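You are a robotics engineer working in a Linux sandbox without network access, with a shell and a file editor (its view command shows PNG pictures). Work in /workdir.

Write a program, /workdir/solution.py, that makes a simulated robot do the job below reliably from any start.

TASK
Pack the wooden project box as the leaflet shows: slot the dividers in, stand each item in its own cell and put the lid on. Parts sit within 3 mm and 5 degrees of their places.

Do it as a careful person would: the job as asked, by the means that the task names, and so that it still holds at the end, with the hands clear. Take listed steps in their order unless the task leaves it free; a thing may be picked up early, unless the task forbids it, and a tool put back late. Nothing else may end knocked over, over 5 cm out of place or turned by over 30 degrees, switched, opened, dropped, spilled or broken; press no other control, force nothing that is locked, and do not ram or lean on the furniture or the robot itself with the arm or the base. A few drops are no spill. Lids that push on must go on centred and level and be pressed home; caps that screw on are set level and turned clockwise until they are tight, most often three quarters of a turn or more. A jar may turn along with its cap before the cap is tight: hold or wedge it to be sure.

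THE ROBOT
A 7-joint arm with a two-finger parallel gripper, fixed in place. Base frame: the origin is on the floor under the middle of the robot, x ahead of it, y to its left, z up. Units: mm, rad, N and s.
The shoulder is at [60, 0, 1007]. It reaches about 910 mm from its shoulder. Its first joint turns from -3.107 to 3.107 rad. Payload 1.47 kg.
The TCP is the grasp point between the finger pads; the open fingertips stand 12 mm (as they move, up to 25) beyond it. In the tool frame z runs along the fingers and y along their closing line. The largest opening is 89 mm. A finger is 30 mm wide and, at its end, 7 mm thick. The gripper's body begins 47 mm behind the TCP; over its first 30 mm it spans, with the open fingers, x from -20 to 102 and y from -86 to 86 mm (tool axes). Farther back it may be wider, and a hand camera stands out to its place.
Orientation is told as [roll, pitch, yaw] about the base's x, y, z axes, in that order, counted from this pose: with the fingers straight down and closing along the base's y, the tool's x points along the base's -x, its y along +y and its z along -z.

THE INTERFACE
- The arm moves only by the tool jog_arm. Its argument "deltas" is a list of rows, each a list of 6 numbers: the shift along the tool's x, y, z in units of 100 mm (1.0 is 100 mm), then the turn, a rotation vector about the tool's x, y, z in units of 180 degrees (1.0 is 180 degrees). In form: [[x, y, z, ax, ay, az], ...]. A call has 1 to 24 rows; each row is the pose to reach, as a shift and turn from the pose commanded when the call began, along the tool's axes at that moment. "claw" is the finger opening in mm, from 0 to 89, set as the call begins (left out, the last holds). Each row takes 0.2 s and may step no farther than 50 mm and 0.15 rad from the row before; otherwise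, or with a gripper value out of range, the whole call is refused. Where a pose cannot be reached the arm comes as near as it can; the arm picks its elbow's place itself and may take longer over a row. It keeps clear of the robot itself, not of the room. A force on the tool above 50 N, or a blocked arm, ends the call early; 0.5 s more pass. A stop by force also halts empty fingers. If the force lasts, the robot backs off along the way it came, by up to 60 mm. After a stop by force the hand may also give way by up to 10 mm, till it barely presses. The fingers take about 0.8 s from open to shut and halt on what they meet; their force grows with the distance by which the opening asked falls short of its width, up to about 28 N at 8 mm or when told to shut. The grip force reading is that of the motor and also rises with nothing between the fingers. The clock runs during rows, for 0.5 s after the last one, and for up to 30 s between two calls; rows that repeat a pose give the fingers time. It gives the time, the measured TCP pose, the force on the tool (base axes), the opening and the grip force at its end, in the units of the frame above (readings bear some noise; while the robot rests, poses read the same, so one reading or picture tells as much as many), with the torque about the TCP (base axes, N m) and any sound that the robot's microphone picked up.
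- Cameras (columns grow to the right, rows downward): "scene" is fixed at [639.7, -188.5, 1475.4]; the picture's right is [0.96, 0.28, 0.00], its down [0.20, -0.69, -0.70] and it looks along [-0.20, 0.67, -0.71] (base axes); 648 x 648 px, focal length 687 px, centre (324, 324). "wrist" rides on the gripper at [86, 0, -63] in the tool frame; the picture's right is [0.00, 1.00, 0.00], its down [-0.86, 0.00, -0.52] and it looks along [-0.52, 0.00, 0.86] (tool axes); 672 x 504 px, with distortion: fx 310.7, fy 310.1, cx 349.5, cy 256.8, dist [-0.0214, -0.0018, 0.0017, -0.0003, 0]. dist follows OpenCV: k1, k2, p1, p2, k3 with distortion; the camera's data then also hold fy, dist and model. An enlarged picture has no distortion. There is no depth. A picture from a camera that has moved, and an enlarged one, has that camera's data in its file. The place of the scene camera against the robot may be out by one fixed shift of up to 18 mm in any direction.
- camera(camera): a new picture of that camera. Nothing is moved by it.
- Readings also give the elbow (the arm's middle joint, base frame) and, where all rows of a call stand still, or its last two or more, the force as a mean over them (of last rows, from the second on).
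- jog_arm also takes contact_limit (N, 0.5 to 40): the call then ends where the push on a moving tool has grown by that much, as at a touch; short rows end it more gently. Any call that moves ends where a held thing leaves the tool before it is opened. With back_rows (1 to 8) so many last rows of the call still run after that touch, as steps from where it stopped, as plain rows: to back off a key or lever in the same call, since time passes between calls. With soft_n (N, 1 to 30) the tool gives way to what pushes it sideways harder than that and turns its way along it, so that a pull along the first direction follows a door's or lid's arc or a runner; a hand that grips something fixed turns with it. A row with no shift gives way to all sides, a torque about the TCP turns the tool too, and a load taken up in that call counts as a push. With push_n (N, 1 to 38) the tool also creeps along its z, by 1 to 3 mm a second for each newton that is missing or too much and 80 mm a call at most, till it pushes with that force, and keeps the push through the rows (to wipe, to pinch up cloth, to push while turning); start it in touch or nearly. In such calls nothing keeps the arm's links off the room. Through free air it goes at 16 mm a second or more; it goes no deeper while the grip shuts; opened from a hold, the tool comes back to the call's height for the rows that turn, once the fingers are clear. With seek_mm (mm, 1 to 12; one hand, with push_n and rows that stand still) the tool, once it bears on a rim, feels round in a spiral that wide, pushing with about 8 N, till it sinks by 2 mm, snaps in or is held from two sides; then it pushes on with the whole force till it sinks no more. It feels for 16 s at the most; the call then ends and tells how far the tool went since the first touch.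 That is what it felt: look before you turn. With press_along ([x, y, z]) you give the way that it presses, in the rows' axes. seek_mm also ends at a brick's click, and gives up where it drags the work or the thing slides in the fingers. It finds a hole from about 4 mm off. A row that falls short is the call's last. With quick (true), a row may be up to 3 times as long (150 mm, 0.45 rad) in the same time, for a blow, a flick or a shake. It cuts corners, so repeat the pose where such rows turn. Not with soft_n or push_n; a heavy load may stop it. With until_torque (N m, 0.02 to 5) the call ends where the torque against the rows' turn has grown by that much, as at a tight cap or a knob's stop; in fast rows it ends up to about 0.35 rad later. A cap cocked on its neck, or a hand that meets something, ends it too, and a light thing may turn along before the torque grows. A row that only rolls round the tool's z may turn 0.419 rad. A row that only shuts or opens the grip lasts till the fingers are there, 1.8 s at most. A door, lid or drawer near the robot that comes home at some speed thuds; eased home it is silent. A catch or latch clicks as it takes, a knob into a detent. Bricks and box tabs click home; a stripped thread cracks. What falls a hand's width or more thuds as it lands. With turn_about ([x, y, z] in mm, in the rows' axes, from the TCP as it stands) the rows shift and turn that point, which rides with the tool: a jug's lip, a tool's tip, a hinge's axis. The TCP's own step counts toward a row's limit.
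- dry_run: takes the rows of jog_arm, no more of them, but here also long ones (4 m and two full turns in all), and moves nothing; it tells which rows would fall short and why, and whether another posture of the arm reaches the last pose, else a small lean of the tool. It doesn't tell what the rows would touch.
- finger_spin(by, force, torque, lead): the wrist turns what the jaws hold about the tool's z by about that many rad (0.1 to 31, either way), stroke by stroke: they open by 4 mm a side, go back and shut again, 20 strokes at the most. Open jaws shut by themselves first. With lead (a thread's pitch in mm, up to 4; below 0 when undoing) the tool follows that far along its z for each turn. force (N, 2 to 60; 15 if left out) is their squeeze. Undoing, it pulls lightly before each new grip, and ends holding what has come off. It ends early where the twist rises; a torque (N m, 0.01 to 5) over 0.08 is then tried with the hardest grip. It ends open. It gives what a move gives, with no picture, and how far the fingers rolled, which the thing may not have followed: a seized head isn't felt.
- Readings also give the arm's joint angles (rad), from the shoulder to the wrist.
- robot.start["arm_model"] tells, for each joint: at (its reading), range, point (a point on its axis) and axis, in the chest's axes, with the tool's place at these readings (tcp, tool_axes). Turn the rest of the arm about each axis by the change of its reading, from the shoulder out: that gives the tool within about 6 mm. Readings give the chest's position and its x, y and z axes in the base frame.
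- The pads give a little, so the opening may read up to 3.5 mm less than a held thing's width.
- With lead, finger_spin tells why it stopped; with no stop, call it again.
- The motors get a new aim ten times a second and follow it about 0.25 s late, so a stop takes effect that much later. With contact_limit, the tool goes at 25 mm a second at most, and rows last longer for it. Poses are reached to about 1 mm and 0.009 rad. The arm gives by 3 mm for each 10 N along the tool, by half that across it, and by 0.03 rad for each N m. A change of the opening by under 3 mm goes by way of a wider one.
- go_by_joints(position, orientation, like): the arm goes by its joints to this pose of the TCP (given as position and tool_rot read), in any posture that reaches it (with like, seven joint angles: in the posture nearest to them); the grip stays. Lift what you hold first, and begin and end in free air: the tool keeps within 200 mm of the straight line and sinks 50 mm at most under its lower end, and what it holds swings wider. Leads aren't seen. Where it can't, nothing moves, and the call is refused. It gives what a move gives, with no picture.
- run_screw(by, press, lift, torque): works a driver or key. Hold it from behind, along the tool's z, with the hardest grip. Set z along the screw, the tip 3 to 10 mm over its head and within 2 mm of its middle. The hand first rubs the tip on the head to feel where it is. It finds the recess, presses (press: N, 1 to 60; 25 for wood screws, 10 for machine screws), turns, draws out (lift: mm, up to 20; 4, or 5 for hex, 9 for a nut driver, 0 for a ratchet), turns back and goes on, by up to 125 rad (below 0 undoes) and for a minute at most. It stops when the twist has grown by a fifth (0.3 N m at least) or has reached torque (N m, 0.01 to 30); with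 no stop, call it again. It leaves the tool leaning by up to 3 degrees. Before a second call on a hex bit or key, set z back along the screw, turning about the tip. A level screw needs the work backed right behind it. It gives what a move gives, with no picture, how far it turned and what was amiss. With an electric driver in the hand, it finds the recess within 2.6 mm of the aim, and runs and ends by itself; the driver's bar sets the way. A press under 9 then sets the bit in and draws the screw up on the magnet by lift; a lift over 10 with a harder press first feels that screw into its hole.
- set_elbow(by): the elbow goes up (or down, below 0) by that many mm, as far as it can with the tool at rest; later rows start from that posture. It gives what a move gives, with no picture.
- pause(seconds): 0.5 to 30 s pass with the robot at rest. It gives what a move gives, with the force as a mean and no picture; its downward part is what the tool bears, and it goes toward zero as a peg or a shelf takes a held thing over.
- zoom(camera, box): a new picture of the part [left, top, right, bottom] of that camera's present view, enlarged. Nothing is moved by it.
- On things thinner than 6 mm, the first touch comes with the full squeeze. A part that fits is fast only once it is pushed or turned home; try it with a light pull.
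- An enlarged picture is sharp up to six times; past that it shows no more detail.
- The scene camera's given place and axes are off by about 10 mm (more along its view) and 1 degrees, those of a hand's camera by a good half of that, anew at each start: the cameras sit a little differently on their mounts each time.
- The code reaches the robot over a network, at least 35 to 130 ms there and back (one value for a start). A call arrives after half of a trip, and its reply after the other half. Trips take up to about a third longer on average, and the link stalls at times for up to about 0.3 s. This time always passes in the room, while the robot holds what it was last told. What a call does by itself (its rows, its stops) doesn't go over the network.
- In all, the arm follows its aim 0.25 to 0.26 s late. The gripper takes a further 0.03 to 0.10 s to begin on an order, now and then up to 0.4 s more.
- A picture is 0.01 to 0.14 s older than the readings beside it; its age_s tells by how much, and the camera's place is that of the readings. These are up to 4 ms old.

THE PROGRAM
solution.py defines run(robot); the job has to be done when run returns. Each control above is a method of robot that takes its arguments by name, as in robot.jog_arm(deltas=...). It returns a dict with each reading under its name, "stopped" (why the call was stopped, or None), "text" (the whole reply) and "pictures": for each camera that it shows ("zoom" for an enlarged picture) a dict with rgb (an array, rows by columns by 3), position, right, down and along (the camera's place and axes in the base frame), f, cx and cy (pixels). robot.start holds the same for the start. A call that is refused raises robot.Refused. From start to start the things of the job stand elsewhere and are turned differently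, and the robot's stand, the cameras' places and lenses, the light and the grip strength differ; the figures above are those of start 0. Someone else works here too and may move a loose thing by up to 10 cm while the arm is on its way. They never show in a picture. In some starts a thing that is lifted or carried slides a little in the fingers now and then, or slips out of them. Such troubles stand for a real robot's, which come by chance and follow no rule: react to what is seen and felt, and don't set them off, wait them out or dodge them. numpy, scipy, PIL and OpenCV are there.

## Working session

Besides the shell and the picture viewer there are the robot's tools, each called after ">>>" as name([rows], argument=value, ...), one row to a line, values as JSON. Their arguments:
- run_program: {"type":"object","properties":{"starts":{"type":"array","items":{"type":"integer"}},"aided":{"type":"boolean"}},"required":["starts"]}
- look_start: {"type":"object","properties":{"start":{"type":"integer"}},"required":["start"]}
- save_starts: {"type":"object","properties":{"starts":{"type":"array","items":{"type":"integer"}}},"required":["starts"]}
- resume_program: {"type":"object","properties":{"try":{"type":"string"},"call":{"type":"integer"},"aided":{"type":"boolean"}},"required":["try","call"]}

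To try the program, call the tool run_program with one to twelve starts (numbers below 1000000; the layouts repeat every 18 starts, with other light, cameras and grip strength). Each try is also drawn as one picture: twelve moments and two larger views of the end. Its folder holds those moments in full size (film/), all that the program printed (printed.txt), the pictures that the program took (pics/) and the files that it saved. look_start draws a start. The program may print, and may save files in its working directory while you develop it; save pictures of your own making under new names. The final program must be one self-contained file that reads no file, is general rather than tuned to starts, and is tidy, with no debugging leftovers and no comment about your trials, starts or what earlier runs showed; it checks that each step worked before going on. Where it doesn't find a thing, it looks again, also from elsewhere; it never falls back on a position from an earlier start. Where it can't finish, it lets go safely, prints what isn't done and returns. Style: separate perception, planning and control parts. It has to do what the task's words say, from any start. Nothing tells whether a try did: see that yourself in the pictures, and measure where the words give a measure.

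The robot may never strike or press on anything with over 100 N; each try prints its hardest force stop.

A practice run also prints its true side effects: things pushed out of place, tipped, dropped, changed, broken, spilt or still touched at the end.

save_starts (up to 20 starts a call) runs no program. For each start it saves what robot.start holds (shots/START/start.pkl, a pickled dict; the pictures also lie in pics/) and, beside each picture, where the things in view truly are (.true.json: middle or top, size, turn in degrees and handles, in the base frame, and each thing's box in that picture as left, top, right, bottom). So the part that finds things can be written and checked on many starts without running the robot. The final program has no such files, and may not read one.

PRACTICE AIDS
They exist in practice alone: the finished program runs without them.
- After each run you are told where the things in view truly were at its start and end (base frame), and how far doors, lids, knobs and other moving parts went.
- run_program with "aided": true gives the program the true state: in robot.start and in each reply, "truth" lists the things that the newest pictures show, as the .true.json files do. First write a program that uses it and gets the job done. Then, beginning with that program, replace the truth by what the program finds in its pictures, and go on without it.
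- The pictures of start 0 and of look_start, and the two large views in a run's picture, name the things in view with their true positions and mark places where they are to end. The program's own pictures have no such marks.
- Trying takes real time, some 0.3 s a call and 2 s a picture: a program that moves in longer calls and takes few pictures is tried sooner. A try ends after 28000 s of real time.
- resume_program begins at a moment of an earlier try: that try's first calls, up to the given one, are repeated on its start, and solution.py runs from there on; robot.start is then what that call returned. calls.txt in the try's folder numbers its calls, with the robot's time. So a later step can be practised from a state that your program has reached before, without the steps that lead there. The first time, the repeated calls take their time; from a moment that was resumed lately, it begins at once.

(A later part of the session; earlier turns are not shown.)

```bash
cd /workdir && sed -n 331,613p src/20_see.py
```

```text
    def box_pose(x):
        return frame(box.pose[:3, 3] + 20 * x[6:9], turn(0.05 * x[9] * EZ) @ box.pose[:3, :3])

    def misfit(x):
        camera.error = x[:6] * camera.spread
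        points = to_world(box_pose(x), corners)
        return np.concatenate([x] + [weight * (view.project(points) - pixels).ravel()
                                     for view, pixels, weight in sightings])

    x = least_squares(misfit, np.zeros(10), loss="soft_l1").x
    camera.error = x[:6] * camera.spread
    return fit(Thing(BOX, box_pose(x)), views, freedom([5] * 3, (0, 0, 0.02)),
               (3, 2, 1.2, 0.8, 0.8), blockers, camera)


def find_flat(shape, views, centre, span, blockers=()):
    """Candidates for a level, twofold symmetric shape at any turn within span of centre."""
    rough = search(shape, yawed(np.eye(3), np.arange(0, np.pi, 0.05)), views, centre, span, 5,
                   blockers, 6)
    return best([search(shape, yawed(thing.pose[:3, :3], np.linspace(-0.04, 0.04, 7)), views,
                        thing.middle, 9, 1.5, blockers)[0] for _, thing in rough], 6)


def find_lid(knob, views, tilted):
    """The best (score, thing) for the lid under a knob."""
    tilts = [turn(angle * level(side)) for angle in (0.1, 0.2, 0.3, 0.4)
             for side in np.arange(0, 2 * np.pi, 0.11 / angle) if tilted]
    rotations = [tilt @ spun for tilt in [np.eye(3)] + tilts
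                 for spun in yawed(np.eye(3), np.arange(0, np.pi, 0.07))]
    shifts = lattice((-4, 0, 4), (-4, 0, 4), [0])
    return best([best_shift(Thing(LID, centred(LID.knob, knob.middle, rotation).pose), views,
                            shifts, 6) for rotation in rotations], 1)[0]


def rise(shape, rotation):
    """How high a shape's middle is over its lowest point."""
    return ((shape.middle - shape.skin) @ rotation[2]).max()


def lying(shape):
    """The rotation of a round item that lies on its side, its top toward x."""
    return min((turn(np.radians(tip) * EY) for tip in range(80, 101)),
               key=lambda rotation: rise(shape, rotation))


def quality(thing, views, blockers=()):
    return likeness(thing, views, np.zeros((1, 3)), 1.0, blockers)[0]


def seam_contrast(thing, view):
    """How strongly a fine line shows where the thing has its seam."""
    angles = bearing(to_local(thing.pose, view.eye)) + np.linspace(-1, 1, 60)
    z = thing.shape.seam + np.linspace(-1.6, 1.6, 33)[:, None]
    r = thing.shape.radius_at(z)
    points = np.stack([r * np.cos(angles), r * np.sin(angles), z + 0 * angles], -1)
    band = cv2.blur(sample(view.tones, view.project(to_world(thing.pose, points)))[..., 0], (5, 1))
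    below, above = band[6:-6] - band[:-12], band[6:-6] - band[12:]
    return np.median((np.minimum(abs(below), abs(above)) * (below * above > 0)).max(0))


def right_way_round(thing, views, blockers):
    """The thing or its flipped twin. What stands is taken to stand on its foot, if both look alike."""
    twins = (thing, thing.flipped)
    if thing.shape is LID or (abs(thing.pose[2, 2]) > 0.9 and (thing.shape.seam or thing.shape in SLATS)):
        return max(twins, key=lambda twin: twin.pose[2, 2])
    if thing.shape.seam:
        return max(twins, key=lambda twin: sum(seam_contrast(twin, view) for view in views))
    return max(twins, key=lambda twin: quality(twin, views, blockers) + 0.05 * twin.pose[2, 2])


def tipped_every_way(count=90):
    """Rotations that spread a round shape's axis over all directions."""
    steps = np.arange(count)
    return [turn(np.arccos(1 - (2 * i + 1) / count) * level(2.4 * i)) for i in steps]


SURE = 0.42
CLOSE_ENOUGH = 2.0, np.radians(3.5)
ON_THE_FLOOR = freedom((3, 3, 0.3), (0, 0, 0.03))
ON_THE_LEVEL = freedom((3, 3, 0), (0, 0, 0.03))
ANY_MOTION = freedom((3, 3, 3), (0.08, 0.08, 0.08))


def fit_in_hand(thing, views, tool):
    """The (quality, thing) of a held thing, which may have slid or swung between the pads."""
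    steps = np.arange(-15, 16, 1.5)
    shifts = lattice(steps, [0], steps) @ tool[:3, :3].T
    score = likeness(thing, views, shifts, 1.0) * (1 - np.linalg.norm(shifts, axis=1) / 60)
    thing, _ = fit(Thing(thing.shape, shifted(thing.pose, shifts[score.argmax()])), views,
                   freedom((2, 0.3, 2), (0.005, 0.04, 0.02), tool[:3, :3]), (3, 2, 1, 0.7))
    return quality(thing, views), thing


class Scene:
    """What is known of the things on the table."""

    def __init__(self):
        self.things = {}

    def __getitem__(self, name):
        return self.things[name]

    def others(self, *names):
        return [thing for name, thing in self.things.items() if name not in names]

    def blockers(self, name, thing=None):
        """The things near the named one, or near another pose of it, that could hide it."""
        thing = thing or self[name]
        return [other for other in self.others(name, "board", "table", "leaflet")
                if np.linalg.norm(other.middle - thing.middle)
                < other.shape.radius + thing.shape.radius + 40]

    def place_of(self, name):
        return self["box"].pose @ PARTS[name][1]

    def in_box(self, point):
        return (abs(to_local(self["box"].pose, point)[:2]) < BOX_INNER[:2]).all()

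    def floor_at(self, point):
        """The height of the table, board or box floor under the point."""
        if self.in_box(point):
            return self["box"].pose[2, 3] + BOX_FLOOR
        board = self["board"].pose
        return board[2, 3] + BOARD_THICKNESS * (abs(to_local(board, point)[:2]) < BOARD_HALF).all()

    def balance(self, camera, views):
        """Sets the camera's colour balance by the board round the box."""
        ring = to_world(self["box"].pose, lattice(range(-300, 161, 12), range(-200, 121, 12), [0]))
        colours = [view.rgb[tuple(view.project(ring[view.shows(ring, [self["box"]])])
                                  .astype(int).T[::-1])] for view in views]
        camera.gain = BOARD_COLOUR / np.float32(np.median(np.vstack(colours), axis=0) + 1)

    def find_furniture(self, views):
        """Finds the board under the box and the leaflet behind it."""
        box = self["box"].pose
        _, board = search(BOARD, [box[:3, :3]], views, box[:3, 3] - BOARD.middle, 240, 4)[0]
        self.things["board"], _ = snap(board, views, 6, freedom((3, 3, 0)))
        self.things["table"] = Thing(TABLE, self["board"].pose)
        leaning = box[:3, :3] @ turn(-LEAFLET_LEAN * EX)
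        behind = to_world(box, 2 * BOX_OUTER * EY) + leaning @ LEAFLET.middle
        _, self.things["leaflet"] = search(LEAFLET, [leaning], views, behind, 160, 4)[0]

    def find_rack(self, views):
        box = self["box"].pose
        found = [search(RACK, yawed(box[:3, :3], np.arange(4) * QUARTER), views,
                        to_world(box, spot + RACK.middle), 110, 3)[0]
                 for spot in lattice(range(-300, 301, 150), range(-150, 151, 150), [0])]
        rack, _ = snap(best(found, 1)[0][1], views, 9, ON_THE_FLOOR, np.linspace(-0.1, 0.1, 9))
        if quality(rack, views) > 0.8 * SURE:
            self.things["rack"] = Thing(EMPTY_RACK, rack.pose)
            for slot, (name, shape, _) in enumerate(DIVIDERS):
                self.things[name] = Thing(shape, rack.pose @ frame(rack_slot(slot)))

    def sweep(self, shape, rotations, views, height):
        """The best (score, thing) in each square of the table, its middle at a height over it."""
        board, found = self["board"], []
        grid = board.middle + lattice(range(-600, 601, 100), range(-600, 601, 100), [height])
        for spot in grid[(abs(to_local(board.pose, grid)[:, :2]) < BOARD_HALF + 140).all(1)]:
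            corners = spot + lattice((-50, 0, 50), (-50, 0, 50), [0])
            seeing = [view for view in views if view.shows(corners).any()]
            for floor in {self.floor_at(corner) for corner in corners} if seeing else ():
                found += search(shape, rotations, seeing, np.r_[spot[:2], floor + height], 51, 3,
                                count=1)
        return found

    def explains(self, edge):
        """Whether a straight edge runs along something known."""
        points = edge[0] + np.outer((-15, 0, 15), edge[1])
        board = to_local(self["board"].pose, points)[:, :2]
        return (abs(abs(board) - BOARD_HALF) < 4).all(0).any() or any(
            (abs(thing.distance(points)) < 2).all() for thing in self.others("board", "table"))

    def guesses(self, name, views):
        """Yields groups of rough poses for a part, the likelier ways of resting first."""
        shape, floor = PARTS[name][0], self["box"].pose[2, 3]
        if shape is LID:
            for raised in ([0], range(6, 80, 6)):
                knobs = [found for height in raised for found in
                         self.sweep(LID.knob, [np.eye(3)], views, height + LID.knob.middle[2])]
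                yield [find_lid(knob, views, len(raised) > 1) for _, knob in best(knobs, 6)]
        elif shape.is_round:
            yield self.sweep(shape, [np.eye(3)], views, shape.middle[2])
            yield self.sweep(shape, yawed(lying(shape), np.arange(16) * np.pi / 8), views,
                             rise(shape, lying(shape)))
            for under in self.things.keys() & {"box", "rack", "lid"}:
                centre = np.r_[self[under].middle[:2], floor + 50]
                seeing = [view for view in views if view.shows(centre[None])[0]][:3]
                yield search(shape, tipped_every_way(), seeing, centre, 100, 4, count=30,
                             heights=np.arange(-30, 37, 6)) if len(seeing) > 1 else []
        else:
            edges = (edge for edge in straight_edges(views, floor - 15, floor + 130)
                     if not self.explains(edge))
            yield [divider_along(shape, edge, views) for edge in itertools.islice(edges, 80)]

    def rested(self, thing):
        """The thing in its nearest way of resting on the floor under it."""
        shape, rotation = thing.shape, thing.pose[:3, :3]
        ups = [EZ, -EZ, EY, -EY]
        if shape.is_round:
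            tip = lying(shape)[2]
            ups = [EZ, -EZ, abs(tip[0]) * level(bearing(rotation[2])) + tip[2] * EZ]
        rotation = turn_between(rotation @ max(ups, key=lambda up: up @ rotation[2]), EZ) @ rotation
        middle = thing.middle
        middle[2] = self.floor_at(middle) + rise(shape, rotation)
        if shape is LID and self.in_box(middle):
            middle[2] += BOX_RIM - LID_LIP - BOX_FLOOR
        return centred(shape, middle, rotation)

    def overlap(self, name, thing):
        """How deep the thing would reach into the others; very deep if it merges with its like."""
        core = 0.95 * thinned(thing.skin, 200) + 0.05 * thing.middle
        if any((twin.distance(core) < 3).mean() > 0.4 for twin in self.others(name)
               if twin.shape in SLATS and thing.shape in SLATS):
            return np.inf
        return -clearance(core, self.others(name, "leaflet", "rack"), 0)

    def refine(self, name, thing, views, span):
        """The (quality, thing) after fitting it to the views, within span of its pose."""
        blockers = self.blockers(name, thing)
        angles = np.array([0, 4, -4, 8, -8]) / thing.shape.radius
        _, thing = search(thing.shape, yawed(thing.pose[:3, :3], (0,) if thing.stands else angles),
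                          views, thing.middle, span, 1.5, blockers)[0]
        loose, _ = fit(thing, views, ANY_MOTION, (2.5, 2, 2, 1.2, 0.8), blockers)
        resting, _ = fit(self.rested(thing), views, ON_THE_FLOOR, (2.5, 2, 1.2, 0.8), blockers)
        loose, resting = (right_way_round(fitted, views, blockers) for fitted in (loose, resting))
        tries = [(quality(resting, views, blockers), self.rested(resting)),
                 (0.85 * quality(loose, views, blockers), loose)]
        LOG("   refine", name, [(round(float(q), 2), WHERE(self, t)) for q, t in tries])  #D
        return best([(score * (self.overlap(name, fitted) < 3.5), fitted)
                     for score, fitted in tries], 1)[0]

    def find(self, name, views):
        """Searches the views for a part; tells whether it is there."""
        found = [(0, None)]
        for guesses in self.guesses(name, views):
            guesses = [guess for guess in best(guesses, 30) if self.overlap(name, guess[1]) < 8]
            for score, thing in guesses[:5]:
                if score > max(0.7 * guesses[0][0], 0.4 * SURE):
                    if not thing.stands:
                        _, thing = climb(thing, views, self.blockers(name, thing))
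                    found = best(found + [self.refine(name, thing, views, 3)], 1)
            if found[0][0] > 1.15 * SURE:
                break
        score, thing = found[0]
        LOG("find", name, score, thing and WHERE(self, thing))  #D
        if score > 0.8 * SURE:
            self.things[name] = thing
        return score > 0.8 * SURE

    def take_stock(self, views):
        """Finds anew each loose part that the views do not show where it was."""
        gone = {name: thing for name, thing in self.things.items()
                if name in PARTS and not self.in_box(thing.middle)
                and any(view.shows(thinned(thing.skin, 20)).all() for view in views)
                and quality(thing, views, self.blockers(name, thing)) < 0.7 * SURE}
        LOG("gone", list(gone))  #D
        for name in gone:
            del self.things[name]
        for name, thing in gone.items():
            if not self.find(name, views):
                self.things[name] = thing

    def move_box(self, box):
        """Notes the box's new pose; what is in it has gone along."""
        motion = box.pose @ inverse(self["box"].pose)
        self.things.update({name: Thing(thing.shape, motion @ thing.pose)
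                            for name, thing in self.things.items()
                            if name in PARTS and self.in_box(thing.middle)}, box=box)

    def misplacement(self, name):
        """The distance and the angle of a part from its place.

        The walls fix a divider lengthwise, and hide its ends.
        """
        thing, place = self[name], self.place_of(name)
        offset = to_local(place, thing.middle) - thing.shape.middle
        skew = wrap(bearing(thing.pose[:, 0]) - bearing(place[:, 0]), np.pi)
        return (np.linalg.norm(offset * (0.05 if thing.shape in SLATS else 1, 1, 1)),
                np.hypot(0 if thing.shape.is_round else skew, lean(thing.pose)))

    def packed(self, name):
        return name in self.things and np.less(self.misplacement(name), CLOSE_ENOUGH).all()
```

```bash
cd /workdir && cat src/30_plan.py src/40_arm.py
```

```text
# ----------------------------------------------------------------------------------------
# Planning: reach, clearance, routes, viewpoints and grasps
# ----------------------------------------------------------------------------------------

TOOL_AT_REST = np.diag([-1.0, 1.0, -1.0])
CAMERA_ON_TOOL = frame((86, 0, -63), [[0, -0.8557, -0.5175], [1, 0, 0], [0, -0.5175, 0.8557]])
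HOVER = 85.0


def fingers_down(heading):
    """The tool's rotation with the fingers down and the camera's side toward the heading."""
    return turn((heading + np.pi) * EZ) @ TOOL_AT_REST


def tilt_and_heading(pose):
    tilt = turn_between(-EZ, pose[:3, 2])
    return turn_vector(tilt), bearing(tilt.T @ pose[:3, 0])


def way_out(pose):
    """The steepest way along which the fingers can leave what lies between them."""
    return unit(EZ - pose[2, 1] * pose[:3, 1])


class Kinematics:
    """The arm with its elbow up, from the robot's own model."""

    def __init__(self, start):
        model, chest = start["arm_model"], np.array(start["chest position"])
        self.at, self.limits = np.array(model["at"]), np.array(model["range"])
        self.axes, self.points = unit(np.array(model["axis"])), model["point"] + chest
        self.tcp, self.tool = model["tcp"] + chest, np.array(model["tool_axes"]).T
        self.shoulder = self.points[1]

    def azimuth(self, point):
        return bearing(point - self.shoulder)

    def twist(self, pose):
        """How far the camera's side is turned from facing outward."""
        return wrap(tilt_and_heading(pose)[1] - self.azimuth(pose[:3, 3]))

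    def forward(self, joints):
        """Positions, rotations and Jacobians of the tool for rows of joint angles."""
        rotation, shift = np.tile(np.eye(3), (len(joints), 1, 1)), 0.0
        axes, points = [], []
        for axis, point, angle in zip(self.axes, self.points, (joints - self.at).T):
            axes.append(rotation @ axis)
            points.append(rotation @ point + shift)
            rotation = rotation @ Rotation.from_rotvec(np.outer(angle, axis)).as_matrix()
            shift = points[-1] - rotation @ point
        tcp = rotation @ self.tcp + shift
        jacobian = np.concatenate([np.cross(axes, tcp - points), 250 * np.array(axes)], -1)
        return tcp, rotation @ self.tool, jacobian.transpose(1, 2, 0)

    def solve(self, poses):
        """Joint angles for the poses, and which of them are within easy reach."""
        poses = np.array(poses)
        joints = np.array([(self.azimuth(pose[:3, 3]), 0.3, 0, 1.5, 0, 1.2, -self.twist(pose))
                           for pose in poses])
        for _ in range(16):
            tcp, rotation, jacobian = self.forward(joints)
            error = np.c_[poses[:, :3, 3] - tcp,
                          250 * turn_vector(poses[:, :3, :3] @ rotation.transpose(0, 2, 1))]
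            jacobian[:, :, 2] = 0
            across = jacobian.transpose(0, 2, 1)
            step = np.linalg.solve(across @ jacobian + 50 * np.eye(7), across @ error[..., None])
            joints += step[..., 0] / np.maximum(1, abs(step).max(1) / 0.4)
        inside = ((joints > self.limits[:, 0] + 0.2) & (joints < self.limits[:, 1] - 0.2)).all(1)
        supple = (joints[:, 3] > 0.6) & (abs(joints[:, 4]) < 1.7) & (joints[:, 5] > 0.25)
        return joints, inside & supple & (abs(error).max(1) < 1)


@dataclasses.dataclass
class Grip:
    """A way to hold a shape: the tool's pose in the shape's frame and the width held.

    With scoop, the tool begins at that pose instead and tips the thing up into the grip.
    """

    tool: np.ndarray
    width: float
    cost: float
    scoop: np.ndarray = None

    @property
    def approach(self):
        return self.tool if self.scoop is None else self.scoop


@dataclasses.dataclass
class Stance:
    """The tool's pose at a thing, and how far the fingers may open there."""

    tool: np.ndarray
    opening: float
    cost: float


@dataclasses.dataclass
class Transfer:
    """How a part gets from where it is to another place."""

    name: str
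    grip: Grip
    pick: Stance
    place: Stance

    @property
    def cost(self):
        return self.grip.cost + self.pick.cost + self.place.cost

    @property
    def target(self):
        return self.place.tool @ inverse(self.grip.tool)


@functools.lru_cache(maxsize=None)
def round_grips(shape):
    """Grips across a round shape, pitched about the closing line, the best first.

    The fingertips keep off shoulders, by which they would drag the thing as they open.
    """
    grips, heights = [], np.arange(shape.z[0] + 0.5, shape.height)
    for pitch, sink, depth in itertools.product(np.radians(range(-180, 180, 10)),
                                                (4, 8, 12, 18, 27, 36, 45), (9, 4)):
        rotation = turn(pitch * EY) @ fingers_down(0)
        tool = frame((shape.height - sink) * EZ - (25 - depth) * rotation[:, 2], rotation)
        x, _, z = to_local(tool, np.outer(heights, EZ)).T
        touched, near = (shape.radius_at(heights[(abs(x) < 15) & (z > -15) & (z < tips)])
                         for tips in (24.5, 28))
        contact = (touched > near.max(initial=0) - 0.4).sum()
        if contact >= 4 and (depth == 9 or abs(np.sin(pitch)) > 0.6):
            cost = 0.5 * abs(pitch) + 0.06 * max(0, 18 - contact) + 0.12 * (9 - depth) + sink / 500
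            grips.append(Grip(tool, 2 * touched.max(), cost))
    return sorted(grips, key=lambda grip: grip.cost)


def edge_grips():
    """Grips on a divider's top edge: direct ones, then ones that scoop up a flat divider."""
    tool = frame((DIVIDER_HEIGHT - 21 + fingertip(3)) * EZ, fingers_down(0))
    grips = [Grip(shifted(tool, (x, 0, up)), 2 * DIVIDER_HALF, abs(x) / 40 + up / 10)
             for x in (0, 20, -20, 40, -40, 60, -60) for up in (0, 9)]
    for roll in (-np.pi / 4, np.pi / 4):
        top = frame(DIVIDER_HEIGHT * EZ)
        scoop = top @ frame(rotation=turn(roll * EX)) @ inverse(top) @ shifted(tool, 3 * EZ)
        grips.append(Grip(shifted(tool, 4 * EZ), 2 * DIVIDER_HALF, 3, scoop))
    return grips


def flat_grips():
    """Grips across a divider's height, from either face, the fingertips about level with the other."""
    return [Grip(frame((x, side * (fingertip(DIVIDER_HEIGHT) - depth), DIVIDER_HEIGHT / 2),
                       turn(-side * QUARTER * EX) @ fingers_down(0)),
                 DIVIDER_HEIGHT, abs(x) / 40 + (4 - depth) / 10)
            for x in (0, 20, -20, 40, -40, 60, -60) for depth in (4, 0.8) for side in (1, -1)]


def knob_grips():
    return [Grip(frame(rotation=turn(spin * EZ)) @ grip.tool, grip.width, grip.cost)
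            for grip in round_grips(LID.knob) if grip.tool[2, 2] < -0.6
            and to_world(grip.tool, hand_shape(23).skin)[:, 2].min() > LID.plate[1][2] + 1
            for spin in np.radians(range(0, 180, 15))]


def spins_of(shape):
    """The turns about its own up under which a shape stays the same."""
    return [frame(rotation=turn(angle * EZ))
            for angle in np.radians(range(0, 360, 10 if shape.is_round else 180))]


class Planner:
    def __init__(self, kinematics, scene):
        self.arm, self.scene = kinematics, scene
        self.failed_tools = []

    def outward(self, point):
        return level(self.arm.azimuth(point))

    def rest_pose(self, azimuth):
        return frame(self.arm.shoulder + 450 * level(azimuth) + 80 * EZ, fingers_down(azimuth))

    def swing(self, start, end):
        """The change of heading between two poses that keeps the camera from facing the robot."""
        return (wrap(self.arm.azimuth(end[:3, 3]) - self.arm.azimuth(start[:3, 3]))
                + self.arm.twist(end) - self.arm.twist(start))

    def extent(self, start, end):
        """The length and the turn of the way between two poses."""
        tilt = np.linalg.norm(tilt_and_heading(end)[0] - tilt_and_heading(start)[0])
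        return gap(start, end)[0], abs(self.swing(start, end)) + tilt

    def between(self, start, end, shares):
        """Poses at these shares of the straight way between two."""
        (tilt0, heading0), (tilt1, _) = tilt_and_heading(start), tilt_and_heading(end)
        swing = self.swing(start, end)
        return [frame(start[:3, 3] + share * (end[:3, 3] - start[:3, 3]),
                      turn(tilt0 + share * (tilt1 - tilt0)) @ fingers_down(heading0 + share * swing))
                for share in shares]

    def route(self, start, end, points, obstacles):
        """Waypoints that keep the points, which ride on the tool, clear of the obstacles."""
        def room(pose):
            return clearance(to_world(pose, points), obstacles)

        def raised(pose, height):
            lift = max(0, height - pose[2, 3])
            ways = [shifted(pose, lift * (EZ - pull * self.outward(pose[:3, 3])))
                    for pull in (0, 0.2, 0.4, 0.7)]
            return ways[self.arm.solve(ways)[1].argmax()]

        wanted, routes = min(20, room(start) - 1, room(end) - 1), []
        for height in min(start[2, 3], end[2, 3]) + np.array([0, 25, 50, 90, 140, 200, 280]):
            stops = [start, raised(start, height), raised(end, height), end]
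            poses = [start]
            for a, b in zip(stops, stops[1:]):
                count = int(np.ceil(gap(a, b)[0] / 20 + gap(a, b)[1] / 0.2))
                poses += self.between(a, b, np.linspace(0, 1, count + 1)[1:])
            least = min(map(room, poses))
            routes.append((least, stops[1:]))
            if least >= wanted:
                break
        least, stops = best(routes, 1)[0]
        if least < min(wanted, 4):
            raise Trouble("no clear way for the hand")
        return stops

    def viewpoint(self, target, distance, heading, slant=ANY):
        """A tool pose whose camera looks down at the target, from toward the slant if it can."""
        poses = []
        for more, back in sorted(itertools.product((0, 40, 80, 140), np.arange(0, 1.3, 0.15)),
                                 key=lambda change: change[0] / 100 + change[1]):
            toward = unit(EZ + slant - back * self.outward(target))
            rotation = fingers_down(heading)
            rotation = turn_between(rotation @ CAMERA_ON_TOOL[:3, 2], -toward) @ rotation
            poses.append(frame(target + (distance + more) * toward
                               - rotation @ CAMERA_ON_TOOL[:3, 3], rotation))
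        hand = hand_shape(89, True).skin
        for pose in itertools.compress(poses, self.arm.solve(poses)[1]):
            if clearance(to_world(pose, hand), self.scene.others()) > 22:
                return pose
        return None

    def stance(self, tools, width, spares, obstacles, least, limit=np.inf):
        """The best of the tool poses that is in reach and has room, if it costs under limit."""
        tools = [tool for tool in tools if tool[2, 2] < -0.3 and abs(tool[2, 1]) < 0.78]
        costs = [1.5 * np.arccos(min(1, -tool[2, 2])) ** 2 + 4 * tool[2, 1] ** 2
                 + 0.08 * self.arm.twist(tool) ** 2
                 + sum(abs((tool - failed) * (20, 20, 20, 1)).max() < 7 for failed in self.failed_tools)
                 for tool in tools]
        if min(costs, default=np.inf) >= limit:
            return None
        reached = self.arm.solve(tools + [shifted(tool, HOVER * EZ) for tool in tools])[1]
        reached = reached.reshape(2, -1).all(0)
        chosen = None
        for i, spare in itertools.product(np.argsort(costs), spares):
            cost = costs[i] + 0.03 * (spares[0] - spare)
            if not reached[i] or cost >= limit:
                continue
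            hand = to_world(tools[i], hand_shape(round(width + spare), True).skin)
            room = clearance(hand, obstacles, 8)
            if room > least:
                rest = [to_world(tools[i], hand_shape(round(width)).skin)]
                rest += [hand + step * way_out(tools[i]) for step in (12, 30, 60)]
                room = clearance(np.vstack(rest), obstacles, room)
            cost += 0.015 * (8 - room) ** 2
            if room > least and cost < limit:
                chosen, limit = Stance(tools[i], width + spare, cost), cost
        return chosen

    def pick_stance(self, name, grip, limit=np.inf):
        thing, obstacles = self.scene[name], self.scene.others(name)
        tools = [thing.pose @ spin @ grip.approach for spin in spins_of(thing.shape)]
        if grip.scoop is not None:
            return self.stance(tools if abs(thing.pose[2, 2]) < 0.4 else [], grip.width, (27,),
                               obstacles, 1, limit)
        if self.scene.in_box(thing.middle) or grip.width == DIVIDER_HEIGHT:
            return self.stance(tools, grip.width, (12, 7, 4), obstacles, -0.5, limit)
        return self.stance(tools, grip.width, (18, 11, 6), obstacles, 1, limit)

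    def place_stance(self, name, grip, target, limit=np.inf):
        tools = [target @ spin @ grip.tool for spin in spins_of(PARTS[name][0])]
        return self.stance(tools, grip.width, (10, 6, 3), self.scene.others(name),
                           -0.5 if self.scene.in_box(target[:3, 3]) else 2.5, limit)

    def transfer(self, name, grips, targets, good_enough=0):
        """The best way to carry a part to one of the targets."""
        chosen, limit = None, np.inf
        for grip in grips if targets else ():
            pick = self.pick_stance(name, grip, limit - grip.cost)
            for target in targets if pick else ():
                place = self.place_stance(name, grip, target, limit - grip.cost - pick.cost)
                if place:
                    chosen = Transfer(name, grip, pick, place)
                    limit = chosen.cost
            if limit < max(good_enough, grip.cost):
                break
        return chosen

    def leads_on(self, name, pose, grips, targets):
        """Whether a part, once it is at this pose, could be carried on to one of the targets."""
        scene = Scene()
        scene.things = {**self.scene.things, name: Thing(PARTS[name][0], pose)}
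        return Planner(self.arm, scene).transfer(name, grips, targets, np.inf) is not None

    def free_spots(self, name, count=5):
        """Places on the board within easy reach, the roomiest first."""
        board = self.scene["board"]
        grid = lattice(*(np.arange(-half, half, 12) for half in BOARD_HALF), [BOARD_THICKNESS])
        spots = to_world(board.pose, grid)
        room = np.min([thing.distance(spots + 8 * EZ)
                       for thing in self.scene.others(name, "board", "table")]
                      + [(BOARD_HALF - abs(grid[:, :2])).min(1)], axis=0)
        reach = np.linalg.norm((spots - self.arm.shoulder)[:, :2], axis=1)
        merit = np.minimum(room, 90) - 0.5 * np.maximum(abs(reach - 530) - 100, 0) - reach / 100
        merit[room < 32] = -np.inf
        chosen = []
        while len(chosen) < count and merit.max() > 0:
            chosen.append(spots[merit.argmax()])
            merit[np.linalg.norm(spots - chosen[-1], axis=1) < 50] = -np.inf
        return chosen

    def item_moves(self, name):
        """Into its cell, else upright to a free spot, else laid there so that it can be stood up."""
        shape = PARTS[name][0]
        grips, spots = round_grips(shape), self.free_spots(name)
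        standing = [frame(spot) for spot in spots]
        yield self.transfer(name, [grip for grip in grips if grip.tool[2, 2] < -0.97],
                            [self.scene.place_of(name)])
        yield self.transfer(name, grips, standing)
        laid = [centred(shape, spot + rise(shape, rotation) * EZ, rotation).pose for spot in spots[:3]
                for rotation in yawed(lying(shape), self.arm.azimuth(spot) + np.arange(2, 7) * np.pi / 4)]
        slanted = [grip for grip in grips if -0.8 < grip.tool[2, 2] < -0.3]
        yield self.transfer(name, grips, [pose for pose in laid
                                          if self.leads_on(name, pose, slanted, standing)])

    def divider_moves(self, name):
        """Into its grooves, else flat across the box's rim, from where it can be scooped up."""
        shape, box, place = PARTS[name][0], self.scene["box"].pose, self.scene.place_of(name)
        yield self.transfer(name, edge_grips(), [place])
        laid = [box @ centred(shape, np.array([-side * 14, 0, BOX_RIM + DIVIDER_HALF]),
                              turn(side * QUARTER * EY) @ turn(QUARTER * EZ)).pose for side in (1, -1)]
        yield self.transfer(name, flat_grips(), [pose for pose in laid
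                                                 if self.leads_on(name, pose, edge_grips(), [place])])

    def clearing_moves(self, name):
        """Takes the items next to a part out of the hand's way."""
        thing = self.scene[name]
        distances = {other: thing.distance(self.scene[other].skin).min()
                     for other, _, _ in ITEMS if other != name and other in self.scene.things}
        for other in sorted(distances, key=distances.get):
            if distances[other] < 45:
                yield self.transfer(other, round_grips(PARTS[other][0]),
                                    [frame(spot) for spot in self.free_spots(other)
                                     if thing.distance(spot) > 90])

    def next_move(self, name):
        shape = PARTS[name][0]
        if shape is LID:
            moves = [self.transfer(name, knob_grips(), [self.scene.place_of(name)])]
        else:
            moves = self.item_moves(name) if shape.is_round else self.divider_moves(name)
        for move in filter(None, itertools.chain(moves, self.clearing_moves(name))):
            return move
        raise Trouble("the hand cannot get at it")

    def way_back(self, move, home):
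        """Where to leave a held part that did not go in: on a free spot, or at its home."""
        spots = [frame(spot) for spot in self.free_spots(move.name)
                 if PARTS[move.name][0].is_round and gap(frame(spot), move.target)[0] > 40]
        for target in spots + [home]:
            place = self.place_stance(move.name, move.grip, target)
            if place:
                return dataclasses.replace(move, place=place)
        return dataclasses.replace(move, place=move.pick)


# ----------------------------------------------------------------------------------------
# Control: the arm and its cameras
# ----------------------------------------------------------------------------------------

class Dropped(Trouble):
    """The fingers have lost what they held."""


class Blocked(Trouble):
    """What the fingers hold does not go where it should."""


class Arm:
    """Moves the tool, and keeps track of the pose last commanded (aim) and the pose measured.

    After a stop other than a touch the aim is known only roughly, till a move by joints.
    """

    def __init__(self, robot):
        self.robot = robot
        self.cameras = {"wrist": Camera(5, 0.01), "scene": Camera(18, 0.02)}
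        self.note(robot.start)
        self.aim, self.lost_track = self.pose, True

    def note(self, reply):
        rotation = Rotation.from_euler("xyz", reply["tool_rot"]).as_matrix() @ TOOL_AT_REST
        self.pose = frame(reply["position"], rotation)
        self.opening, self.joints = reply["opening"], np.array(reply["joint angles"])
        self.force = np.array(reply.get("mean force", reply["force"]))

    def follow(self, poses, **options):
        """Runs through the poses, one to a row; tells whether it got to the last."""
        for first in range(0, len(poses), 24):
            part = poses[first:first + 24]
            steps = [inverse(self.aim) @ pose for pose in part]
            rows = [np.r_[step[:3, 3] / 100, turn_vector(step[:3, :3]) / np.pi].tolist()
                    for step in steps]
            reply = self.robot.jog_arm(deltas=rows, **options)
            self.note(reply)
            options.pop("claw", None)
            cut_short = bool(reply["stopped"]) or "out of reach" in reply["text"]
            self.aim = self.nearest([self.aim] + part) if cut_short else part[-1]
            if cut_short and (gap(self.aim, self.pose)[0] > 3 or "contact_limit" not in options):
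                self.aim, self.lost_track = self.pose, True
            LOG("   jog", reply["time_s"], len(rows), options, self.pose[:3, 3].round(1), "err", (self.pose - self.aim)[:3, 3].round(1), (1000 * turn_vector(self.pose[:3, :3] @ self.aim[:3, :3].T)).round(), "F", self.force, reply["torque"], "w", self.opening, reply["grasp_force"], "q", self.joints[2:6].round(1), reply["stopped"] or "", reply["text"].split("chest axes")[1].partition("\n")[2].replace("\n", " ")[:0 if reply["stopped"] else 200], reply.get("heard", ""))  #D
            if cut_short:
                return False
        return True

    def nearest(self, poses):
        """The pose on the way through the poses that is nearest to the measured one."""
        way = [pose for a, b in zip(poses, poses[1:]) for pose in straight(a, b, 0.2, 0.004)]
        return min([poses[0]] + way, key=lambda pose: np.linalg.norm(
            (pose - self.pose)[:3] * (40, 40, 40, 1)))

    def glide(self, goal, **options):
        """A straight move through free air that starts and ends softly."""
        distance, angle = gap(self.aim, goal)
        return self.follow([blend(self.aim, goal, share) for share in eased(distance, angle)],
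                           **options)

    def feel(self, goal, limit, step=4.5):
        """A straight move that ends at a touch; tells whether it got there without one."""
        return self.follow(straight(self.aim, goal, step), contact_limit=limit)

    def settle(self, goal):
        """Tries aims round the goal till the measured pose is over it, as the joints allow."""
        for _ in range(6):
            off = (goal - self.pose)[:3, 3] * (1, 1, 0)
            if np.linalg.norm(off) < 0.8:
                break
            self.follow([shifted(self.aim, 0.6 * off)] * 2)

    def fingers(self, opening):
        self.follow([self.aim] * 3, claw=float(np.clip(opening, 0, 89)))

    def go_by_joints(self, pose, like):
        angles = Rotation.from_matrix(pose[:3, :3] @ TOOL_AT_REST).as_euler("xyz")
        reply = self.robot.go_by_joints(position=pose[:3, 3].tolist(),
                                        orientation=angles.tolist(), like=like.tolist())
        self.note(reply)
        self.aim, self.lost_track = (self.pose, True) if reply["stopped"] else (pose, False)

    def view(self, camera, picture):
        return View(picture, self.cameras[camera], Thing(hand_shape(round(self.opening)), self.pose))

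    def picture(self, camera, points=None):
        """A picture without distortion, enlarged to the points if any are given."""
        lens = self.robot.start["pictures"][camera]
        size = np.array(np.shape(lens["rgb"])[1::-1])
        low, high = np.zeros(2), size
        if points is not None:
            pose = self.pose @ CAMERA_ON_TOOL if camera == "wrist" else self.view(camera, lens).told
            local = to_local(pose @ self.cameras[camera].offset, points)
            pixels = local[:, :2] / np.maximum(local[:, 2:], 1) * lens["f"] + (lens["cx"], lens["cy"])
            pixels = np.clip(pixels, 0, size)
            half = size / 2 * np.clip((np.ptp(pixels, axis=0) / size).max(), 0.2, 1)
            centre = np.clip((pixels.min(0) + pixels.max(0)) / 2, half, size - half)
            low, high = centre - half, centre + half
        reply = self.robot.zoom(camera=camera, box=[int(round(v)) for v in (*low, *high)])
        return self.view(camera, reply["pictures"]["zoom"])
```

```bash
cd /workdir && cat src/50_job.py
```

```text
# ----------------------------------------------------------------------------------------
# Control: moving about and looking
# ----------------------------------------------------------------------------------------

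BENCH_HEIGHTS = (750, 710, 790)


def surroundings(thing, margin):
    """Points that frame a thing with a margin."""
    return (thinned(thing.skin, 60)[:, None] + margin * np.r_[np.eye(3), -np.eye(3)]).reshape(-1, 3)


class Explorer:
    """Takes the hand, with what it holds, safely about, and finds things with its camera."""

    def __init__(self, robot):
        self.arm, self.scene = Arm(robot), Scene()
        self.plan = Planner(Kinematics(robot.start), self.scene)
        self.held, self.hold, self.held_width = None, None, None

    @property
    def carried(self):
        return Thing(PARTS[self.held][0], self.arm.pose @ self.hold)

    def check_hold(self):
        if self.held:
            self.scene.things[self.held] = self.carried
            if self.arm.opening < self.held_width / 2:
                self.scene.things[self.held] = self.scene.rested(self.carried)
                self.held = None
                raise Dropped("it slipped out of the fingers")

    def travel(self, goal, opening=None):
        """Goes to the goal, clear of everything known, with whatever the hand holds."""
        arm = self.arm
        points = np.vstack([hand_shape(round(width), True).skin[::2]
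                            for width in (arm.opening, opening or arm.opening)])
        if self.held:
            points = np.vstack([points, to_world(self.hold, PARTS[self.held][0].skin)])
        poses, start = [], arm.aim
        for stop in self.plan.route(start, goal, points, self.scene.others(self.held)):
            if sum(gap(start, stop)) > 1e-3:
                poses += self.plan.between(start, stop, eased(*self.plan.extent(start, stop)))
            start = stop
        options = {} if opening is None else {"claw": float(opening)}
        arrived = arm.follow(poses + [goal], **options)
        self.check_hold()
        if not arrived:
            raise Trouble("the arm was stopped on its way")

    def unfold(self, azimuth):
        """Brings the hand, by the joints, high over the table's edge, with the elbow up."""
        pose = self.plan.rest_pose(azimuth)
        self.arm.go_by_joints(pose, self.plan.arm.solve([pose])[0][0])

    def keep_posture(self):
        """Unfolds the arm anew if its elbow has wandered or its aim is in doubt."""
        if not self.held and (self.arm.lost_track or abs(self.arm.joints[2]) > 0.9):
            azimuth = self.plan.arm.azimuth(self.arm.pose[:3, 3])
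            self.travel(self.plan.rest_pose(azimuth))
            self.unfold(azimuth)
            LOG("posture")  #D

    def look(self, target, distance, heading, slant=ANY, framing=None):
        """A list with the view of the target from there, or empty if the arm can't get there."""
        pose = self.plan.viewpoint(target, distance, heading, slant)
        if pose is None:
            return []
        try:
            self.travel(pose, None if self.held else 89)
        except Trouble:
            if self.held:
                raise
            self.keep_posture()
            return []
        return [self.arm.picture("wrist", framing)]

    def look_round(self, target, distance, slants, framing=None):
        """Views of the target from several sides, with little turning of the wrist."""
        kinematics = self.plan.arm
        heading = kinematics.azimuth(target) + np.clip(kinematics.twist(self.arm.aim), -1.6, 1.6)
        return [view for slant in slants
                for view in self.look(target, distance, heading, slant, framing)]

    def look_widely(self, target):
        """Three views of the neighbourhood of the target."""
        azimuth = self.plan.arm.azimuth(target)
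        return self.look_round(target, 290, [0.3 * level(azimuth + side) for side in (1.3, np.pi, -1.3)])

    def overview(self, spread=1.0, slant=0.0):
        """Views that cover the board."""
        box, views = self.scene["box"].pose, []
        for x, y in ((290, 70), (260, -110), (0, -110), (-290, -130), (-290, 30)):
            views += self.look(to_world(box, (spread * x, y, 0)), 390, bearing(box[:, 1]),
                               slant * box[:3, 0])
        return views

    def facing_robot(self, box):
        """The box with its front toward the robot."""
        away = box.pose[:3, 1] @ self.plan.outward(box.middle) > 0
        return box if away else Thing(BOX, box.pose @ frame(rotation=turn(np.pi * EZ)))

    def first_views(self):
        """The fixed camera's view, then the hand's all round the robot's front."""
        yield self.arm.picture("scene")
        for azimuth in (0, 0.8, 1.6, -0.8, -1.6):
            self.unfold(azimuth)
            spot = self.plan.arm.shoulder * (1, 1, 0) + 600 * level(azimuth) + BENCH_HEIGHTS[0] * EZ
            yield self.arm.picture("scene")
            yield from self.look(spot, 480, azimuth, -0.3 * level(azimuth))

    def spot_box(self):
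        """The box's rough pose."""
        for view in self.first_views():
            eye, along = view.eye, view.pose[:3, 2]
            for height in BENCH_HEIGHTS:
                centre = eye + along * (height + BOX.middle[2] - eye[2]) / along[2]
                score, box = find_flat(BOX, [view], centre, 400)[0]
                if score > 0.55:
                    return self.facing_robot(box)
        raise Trouble("the box was not found")

    def survey(self):
        """Finds the box, calibrates the hand's camera on it and finds all the other things."""
        scene, camera = self.scene, self.arm.cameras["wrist"]
        box = self.spot_box()
        self.unfold(self.plan.arm.azimuth(box.middle))
        scene.things["box"] = box
        wide = self.overview()
        nearest = min(wide, key=lambda view: np.linalg.norm(view.eye - box.middle))
        box = self.facing_robot(find_flat(BOX, [nearest], box.middle, 110)[0][1])
        scene.things["box"], _ = calibrate(camera, wide, box)
        scene.balance(camera, wide)
        scene.find_furniture(wide)
        box, close = scene["box"], []
        self.keep_posture()
        for turned, distance, slant in ((1, 250, 0.55), (1, 230, 0), (0, 220, 0), (0, 270, 0.4),
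                                        (-1, 230, 0), (-1, 250, 0.55)):
            heading = bearing(box.pose[:, 1]) + turned * QUARTER
            close += self.look(box.middle + 15 * EZ, distance, heading, slant * level(heading),
                               surroundings(box, 15))
        scene.things["box"], share = calibrate(camera, wide + close, box)
        LOG("box", scene["box"].pose[:3, 3], np.degrees(bearing(scene["box"].pose[:, 0])), share, camera.error * [1, 1, 1, 100, 100, 100], len(wide), len(close))  #D
        if share < 0.6:
            raise Trouble("the box could not be measured")
        scene.find_furniture(wide)
        scene.find_rack(wide)
        for name in reversed(PARTS):
            if name not in scene.things:
                scene.find(name, wide)

    def measure_box(self):
        """Finds the box anew, near where it was; returns the views."""
        scene = self.scene
        views = self.look_widely(scene["box"].middle)
        if views:
            scene.move_box(self.facing_robot(find_flat(BOX, views, scene["box"].middle, 110)[0][1]))
            box, share = fit(scene["box"], views, ON_THE_LEVEL, blockers=scene.blockers("box"))
            LOG("box again", WHERE(scene, box), box.pose[:3, 3], share)  #D
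            if share > 0.45:
                scene.move_box(box)
                return views
        raise Trouble("the box was not found again")

    def watch_box(self):
        """Follows small shifts of the box from where the hand is; after large ones, looks round."""
        box = self.scene["box"]
        view = self.arm.picture("wrist", surroundings(box, 12))
        seen, share = fit(box, [view], ON_THE_LEVEL, (3, 2, 1, 0.7), self.scene.blockers("box"))
        LOG("watch", WHERE(self.scene, seen), share)  #D
        if share > 0.6 and np.linalg.norm(seen.skin - box.skin, axis=1).max() < 3:
            self.scene.move_box(Thing(BOX, blend(box.pose, seen.pose, 0.7)))
        else:
            self.measure_box()

    def confirm(self, name, views, span=12):
        """Measures a part anew; tells whether it is about where it was thought to be."""
        scene = self.scene
        score, thing = scene.refine(name, scene[name], views, span) if views else (0, None)
        LOG("confirm", name, len(views), score, thing and WHERE(scene, thing))  #D
        if score > SURE:
            scene.things[name] = thing
            if thing.shape in SLATS and scene.packed(name):
                scene.things[name] = Thing(thing.shape, scene.place_of(name))
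        return score > SURE

    def glance(self, name):
        """Confirms a part from where the hand is."""
        return self.confirm(name, [self.arm.picture("wrist", surroundings(self.scene[name], 22))])

    def inspect(self, name):
        """Confirms a part from two sides, or from more if it leans."""
        thing = self.scene[name]
        side = self.plan.arm.azimuth(thing.middle) + QUARTER
        if thing.shape in SLATS:
            side = bearing(thing.pose[:, 0]) + QUARTER
        elif abs(thing.pose[2, 2]) < 0.9:
            side = bearing(thing.pose[:, 2])
        sides = (0, np.pi) if lean(thing.pose) < 0.1 else (0, QUARTER, np.pi)
        return self.confirm(name, self.look_round(
            thing.middle, 170 + 0.7 * thing.shape.radius,
            [0.38 * level(side + more) for more in sides], surroundings(thing, 22)))

    def search_for(self, name):
        """Looks round where a part was last, then everywhere; also notes what else has moved."""
        scene = self.scene
        searches = [functools.partial(self.overview, *way) for way in ((1, 0), (0.6, 0.2), (1.3, -0.2))]
        searches.insert(1, functools.partial(self.look_widely, scene["box"].middle))
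        if name in scene.things:
            searches.insert(0, functools.partial(self.look_widely, scene[name].middle))
        for look in searches:
            self.keep_posture()
            views = look()
            scene.things.pop(name, None)
            scene.take_stock(views)
            DUMP(self)  #D
            if scene.find(name, views) and self.inspect(name):
                return
        scene.things.pop(name, None)
        raise Trouble("it was not found")

    def locate(self, name):
        if name not in self.scene.things or not self.inspect(name):
            self.search_for(name)


# ----------------------------------------------------------------------------------------
# Control: the steps of the job
# ----------------------------------------------------------------------------------------

# Where a part that catches is tried next: along it and across it.
NUDGES = ((0, 0), (1.2, 0), (-1.2, 0), (0, 1.4), (0, -1.4), (2.6, 0), (-2.6, 0), (4, 0), (-4, 0))


class Packer(Explorer):
    def __init__(self, robot):
        super().__init__(robot)
        self.homes, self.hold_as_seen = {}, None

    def pick(self, move):
        """Takes a part up."""
        arm, scene, name, grip = self.arm, self.scene, move.name, move.grip
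        thing, tool, out = scene[name], move.pick.tool, way_out(move.pick.tool)
        LOG("move", name, "w", grip.width, "tilt", np.degrees(np.arccos(min(1, -tool[2, 2]))), np.degrees(np.arccos(min(1, -move.place.tool[2, 2]))), "cost", move.cost, "to", WHERE(scene, Thing(thing.shape, move.target)))  #D
        self.travel(shifted(tool, HOVER * out), move.pick.opening)
        if lean(thing.pose) < 0.02 and not scene.in_box(thing.middle):
            if not self.glance(name) or np.linalg.norm(scene[name].middle - thing.middle) > 4:
                raise Trouble("it is not where it was")
            if scene[name].stands:
                thing, tool = scene[name], shifted(tool, scene[name].middle - thing.middle)
            scene.things[name] = thing
        self.plan.failed_tools.append(tool)
        arm.glide(shifted(tool, 35 * out))
        if not arm.feel(tool, 5) and gap(arm.pose, tool)[0] > 2.5:
            raise Trouble("the fingers met something")
        if grip.width == DIVIDER_HEIGHT:
            arm.feel(shifted(tool, -2 * out), 2.5, 1)
        if grip.scoop is not None:
            arm.follow(straight(arm.aim, shifted(tool, 20 * EZ), 3))
        arm.fingers(0)
        self.held, self.held_width, self.hold_as_seen = name, min(arm.opening, grip.width), None
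        self.hold = between_pads(thing.shape, inverse(arm.pose) @ thing.pose)
        if grip.scoop is not None:
            self.hold = inverse(grip.tool)
        if grip.width == 2 * DIVIDER_HALF and lean(thing.pose) > 0.1:
            arm.follow(straight(arm.aim, shifted(arm.aim, 12 * EZ), 2))
        LOG("grip", name, arm.opening, grip.width)  #D
        if not max(grip.width - 6, 1) < arm.opening < grip.width + 3:
            self.held = None
            arm.fingers(move.pick.opening)
            raise Trouble("the fingers did not close on it")
        self.plan.failed_tools.pop()
        self.review_hold()
        arm.glide(shifted(arm.aim, HOVER * EZ))
        self.check_hold()

    def review_hold(self):
        """Looks whether the lid, if that is held, has turned or slid in the fingers."""
        if self.held != "lid":
            return
        arm, lid = self.arm, self.carried
        score, seen = fit_in_hand(lid, [arm.picture("wrist", surroundings(lid, 18))], arm.pose)
        seen, before = inverse(arm.pose) @ seen.pose, self.hold_as_seen
        slide = seen @ inverse(self.hold if before is None else before)
        skin = to_world(self.hold, LID.skin)
        moved = np.linalg.norm(to_world(slide, skin) - skin, axis=1).max()
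        LOG("hold", self.held, score, "moved", moved, (slide @ self.hold - self.hold)[:3, 3], np.degrees(turn_vector(slide[:3, :3])))  #D
        if moved > (5 if before is None else 2.5) and score > 0.25:
            self.hold, self.hold_as_seen = slide @ self.hold, seen
        elif before is None:
            self.hold_as_seen = seen

    def tool_for(self, move):
        """The tool's pose, near the planned one, that puts the part as it is held at its target."""
        wanted, target = move.place.tool @ self.hold, move.target
        if PARTS[self.held][0].is_round:
            rotation = turn_between(wanted[:3, 2], target[:3, 2]) @ wanted[:3, :3]
        else:
            rotation = max(((target @ spin)[:3, :3] for spin in spins_of(PARTS[self.held][0])),
                           key=lambda turned: turned[:, 0] @ wanted[:3, 0])
        return frame(target[:3, 3], rotation) @ inverse(self.hold)

    def stand(self, tool):
        """Lowers the held part till it touches; tells whether that was about the tool's pose."""
        arm = self.arm
        if arm.feel(shifted(tool, 5 * EZ), 4):
            arm.feel(shifted(tool, -8 * EZ), 2.5, 1.3)
        self.check_hold()
        LOG("stand", (arm.pose - tool)[:3, 3])  #D
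        if arm.pose[2, 3] > tool[2, 3] + 18:
            return False
        arm.settle(tool)
        return True

    def work_home(self, tool):
        """Lowers the held part into its seat, wiggling it where it catches, and presses it home."""
        arm, is_lid = self.arm, self.held == "lid"
        along, across = (tool @ self.hold)[:3, :2].T
        if is_lid:
            arm.glide(shifted(tool, 25 * EZ))
        home, caught_at = tool, np.inf
        for _ in range(2 * len(NUDGES)):
            arm.feel(shifted(home, -10 * EZ), 4, 2)
            self.check_hold()
            left = arm.pose[2, 3] - tool[2, 3]
            LOG("work", to_local(tool, arm.pose[:3, 3]), left)  #D
            if left < (LID_LIP / 2 if is_lid else 13):
                pressed = not arm.feel(shifted(home, -24 * EZ), 14 if is_lid else 8, 1.2)
                LOG("pressed", pressed, to_local(tool, arm.pose[:3, 3]), arm.force)  #D
                return pressed
            if left < caught_at - 4:
                centre, caught_at, nudges = home, left, list(NUDGES)
            if not nudges:
                break
            x, y = nudges.pop(0)
            home = shifted(centre, x * along + y * across)
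            resting = shifted(home, (left - 1.5) * EZ)
            arm.follow([shifted(resting, level(angle)) for angle in np.linspace(0, 2 * np.pi, 9)]
                       + [resting])
        return False

    def set_down(self, move):
        """Puts the held part at its target and lets go; tells whether it would go there."""
        arm, scene = self.arm, self.scene
        self.travel(shifted(self.tool_for(move), HOVER * EZ))
        if scene.in_box(move.target[:3, 3]):
            in_box = inverse(scene["box"].pose) @ move.place.tool
            self.watch_box()
            move.place.tool = scene["box"].pose @ in_box
        self.review_hold()
        tool = self.tool_for(move)
        if np.greater(gap(arm.aim, shifted(tool, HOVER * EZ)), (0.2, 0.002)).any():
            self.travel(shifted(tool, HOVER * EZ))
        has_seat = not PARTS[move.name][0].is_round and lean(move.target) < 0.1
        if self.work_home(tool) if has_seat else self.stand(tool):
            self.let_go(move.place.opening)
            scene.things[move.name] = Thing(PARTS[move.name][0], move.target)
            return True
        arm.glide(shifted(arm.aim, (tool[2, 3] + HOVER - arm.aim[2, 3]) * EZ))
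        self.check_hold()
        return False

    def let_go(self, opening):
        arm = self.arm
        self.held = None
        arm.fingers(opening)
        arm.glide(shifted(arm.aim, HOVER * way_out(arm.aim)))

    def make(self, move):
        """Carries a part to its target; where it does not go in, it is put aside."""
        self.keep_posture()
        self.pick(move)
        if not (self.set_down(move) or self.set_down(move)):
            self.plan.failed_tools.append(move.place.tool)
            self.set_down(self.plan.way_back(move, self.homes.get(move.name, move.target)))
            raise Blocked("it met something on the way down")

    def withdraw(self):
        """Sets down what the hand still holds and raises the hand clear of the things."""
        arm, floor = self.arm, self.scene["box"].pose[2, 3]
        if self.held:
            arm.feel(shifted(arm.aim, (floor - arm.aim[2, 3]) * EZ), 3)
            self.scene.things[self.held] = self.carried
            self.let_go(arm.opening + 8)
        if arm.aim[2, 3] < floor + 130:
            out = way_out(arm.aim)
            arm.glide(shifted(arm.aim, (floor + 140 - arm.aim[2, 3]) * out / out[2]))

    def pack(self, name):
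        """Moves a part, by as many moves as it takes, till it is seen in its place."""
        scene = self.scene
        self.plan.failed_tools.clear()
        if name not in scene.things or not scene[name].stands:
            self.locate(name)
        for _ in range(10):
            DUMP(self)  #D
            if scene.packed(name):
                return
            moved = name
            try:
                move = self.plan.next_move(name)
                moved = move.name
                self.make(move)
                if not (scene[moved].stands and self.glance(moved) and scene.packed(moved)):
                    self.locate(moved)
            except Trouble as trouble:
                print(f"{moved}: {trouble}")
                LOG("TROUBLE", moved, trouble)  #D
                self.recover(moved, trouble)
        if not scene.packed(name):
            raise Trouble("it could not be put in its place")

    def recover(self, name, trouble):
        """Clears the hand away after a trouble and sees how things lie."""
        self.withdraw()
        self.keep_posture()
        if isinstance(trouble, Blocked):
            self.scene.take_stock(self.overview())
            self.check_contents()
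        if isinstance(trouble, Dropped):
            self.search_for(name)
        else:
            self.locate(name)

    def check_contents(self):
        """Measures the box and each item in it once more."""
        scene, views = self.scene, self.measure_box()
        for name, _, _ in ITEMS:
            if name in scene.things and scene.in_box(scene[name].middle):
                if not (self.confirm(name, views, 6) and scene.packed(name)):
                    self.locate(name)

    def undone(self):
        return [name for name in PARTS if "box" not in self.scene.things or not self.scene.packed(name)]

    def pack_all(self):
        self.survey()
        self.homes = {name: thing.pose for name, thing in self.scene.things.items()}
        for _ in range(2 * len(PARTS)):
            if self.undone() == ["lid"]:
                self.check_contents()
            if not self.undone():
                break
            self.pack(self.undone()[0])

    def finish(self):
        """Leaves the hand empty and well clear."""
        if "box" in self.scene.things:
            self.withdraw()
            self.travel(self.plan.rest_pose(self.plan.arm.azimuth(self.arm.pose[:3, 3])))


def between_pads(shape, hold):
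    """A pose in the tool frame as the closing pads leave it: centred and square to them."""
    rotation = hold[:3, :3]
    if shape in SLATS:
        across = max(np.r_[rotation.T, -rotation.T], key=lambda axis: axis[1])
        squared = turn_between(across, EY)
    else:
        squared = turn_between(rotation[:, 2], unit(rotation[:, 2] * (1, 0, 1)))
    return centred(shape, to_world(hold, shape.middle) * (1, 0, 1), squared @ rotation).pose


def run(robot):
    packer = Packer(robot)
    for stage in (packer.pack_all, packer.finish):
        try:
            stage()
        except (Trouble, robot.Refused) as trouble:
            print("Stopped:", trouble)
    DUMP(packer)  #D
    undone = packer.undone()
    print("Not done: " + ", ".join(undone) if undone else "The box is packed and its lid is on.")
```

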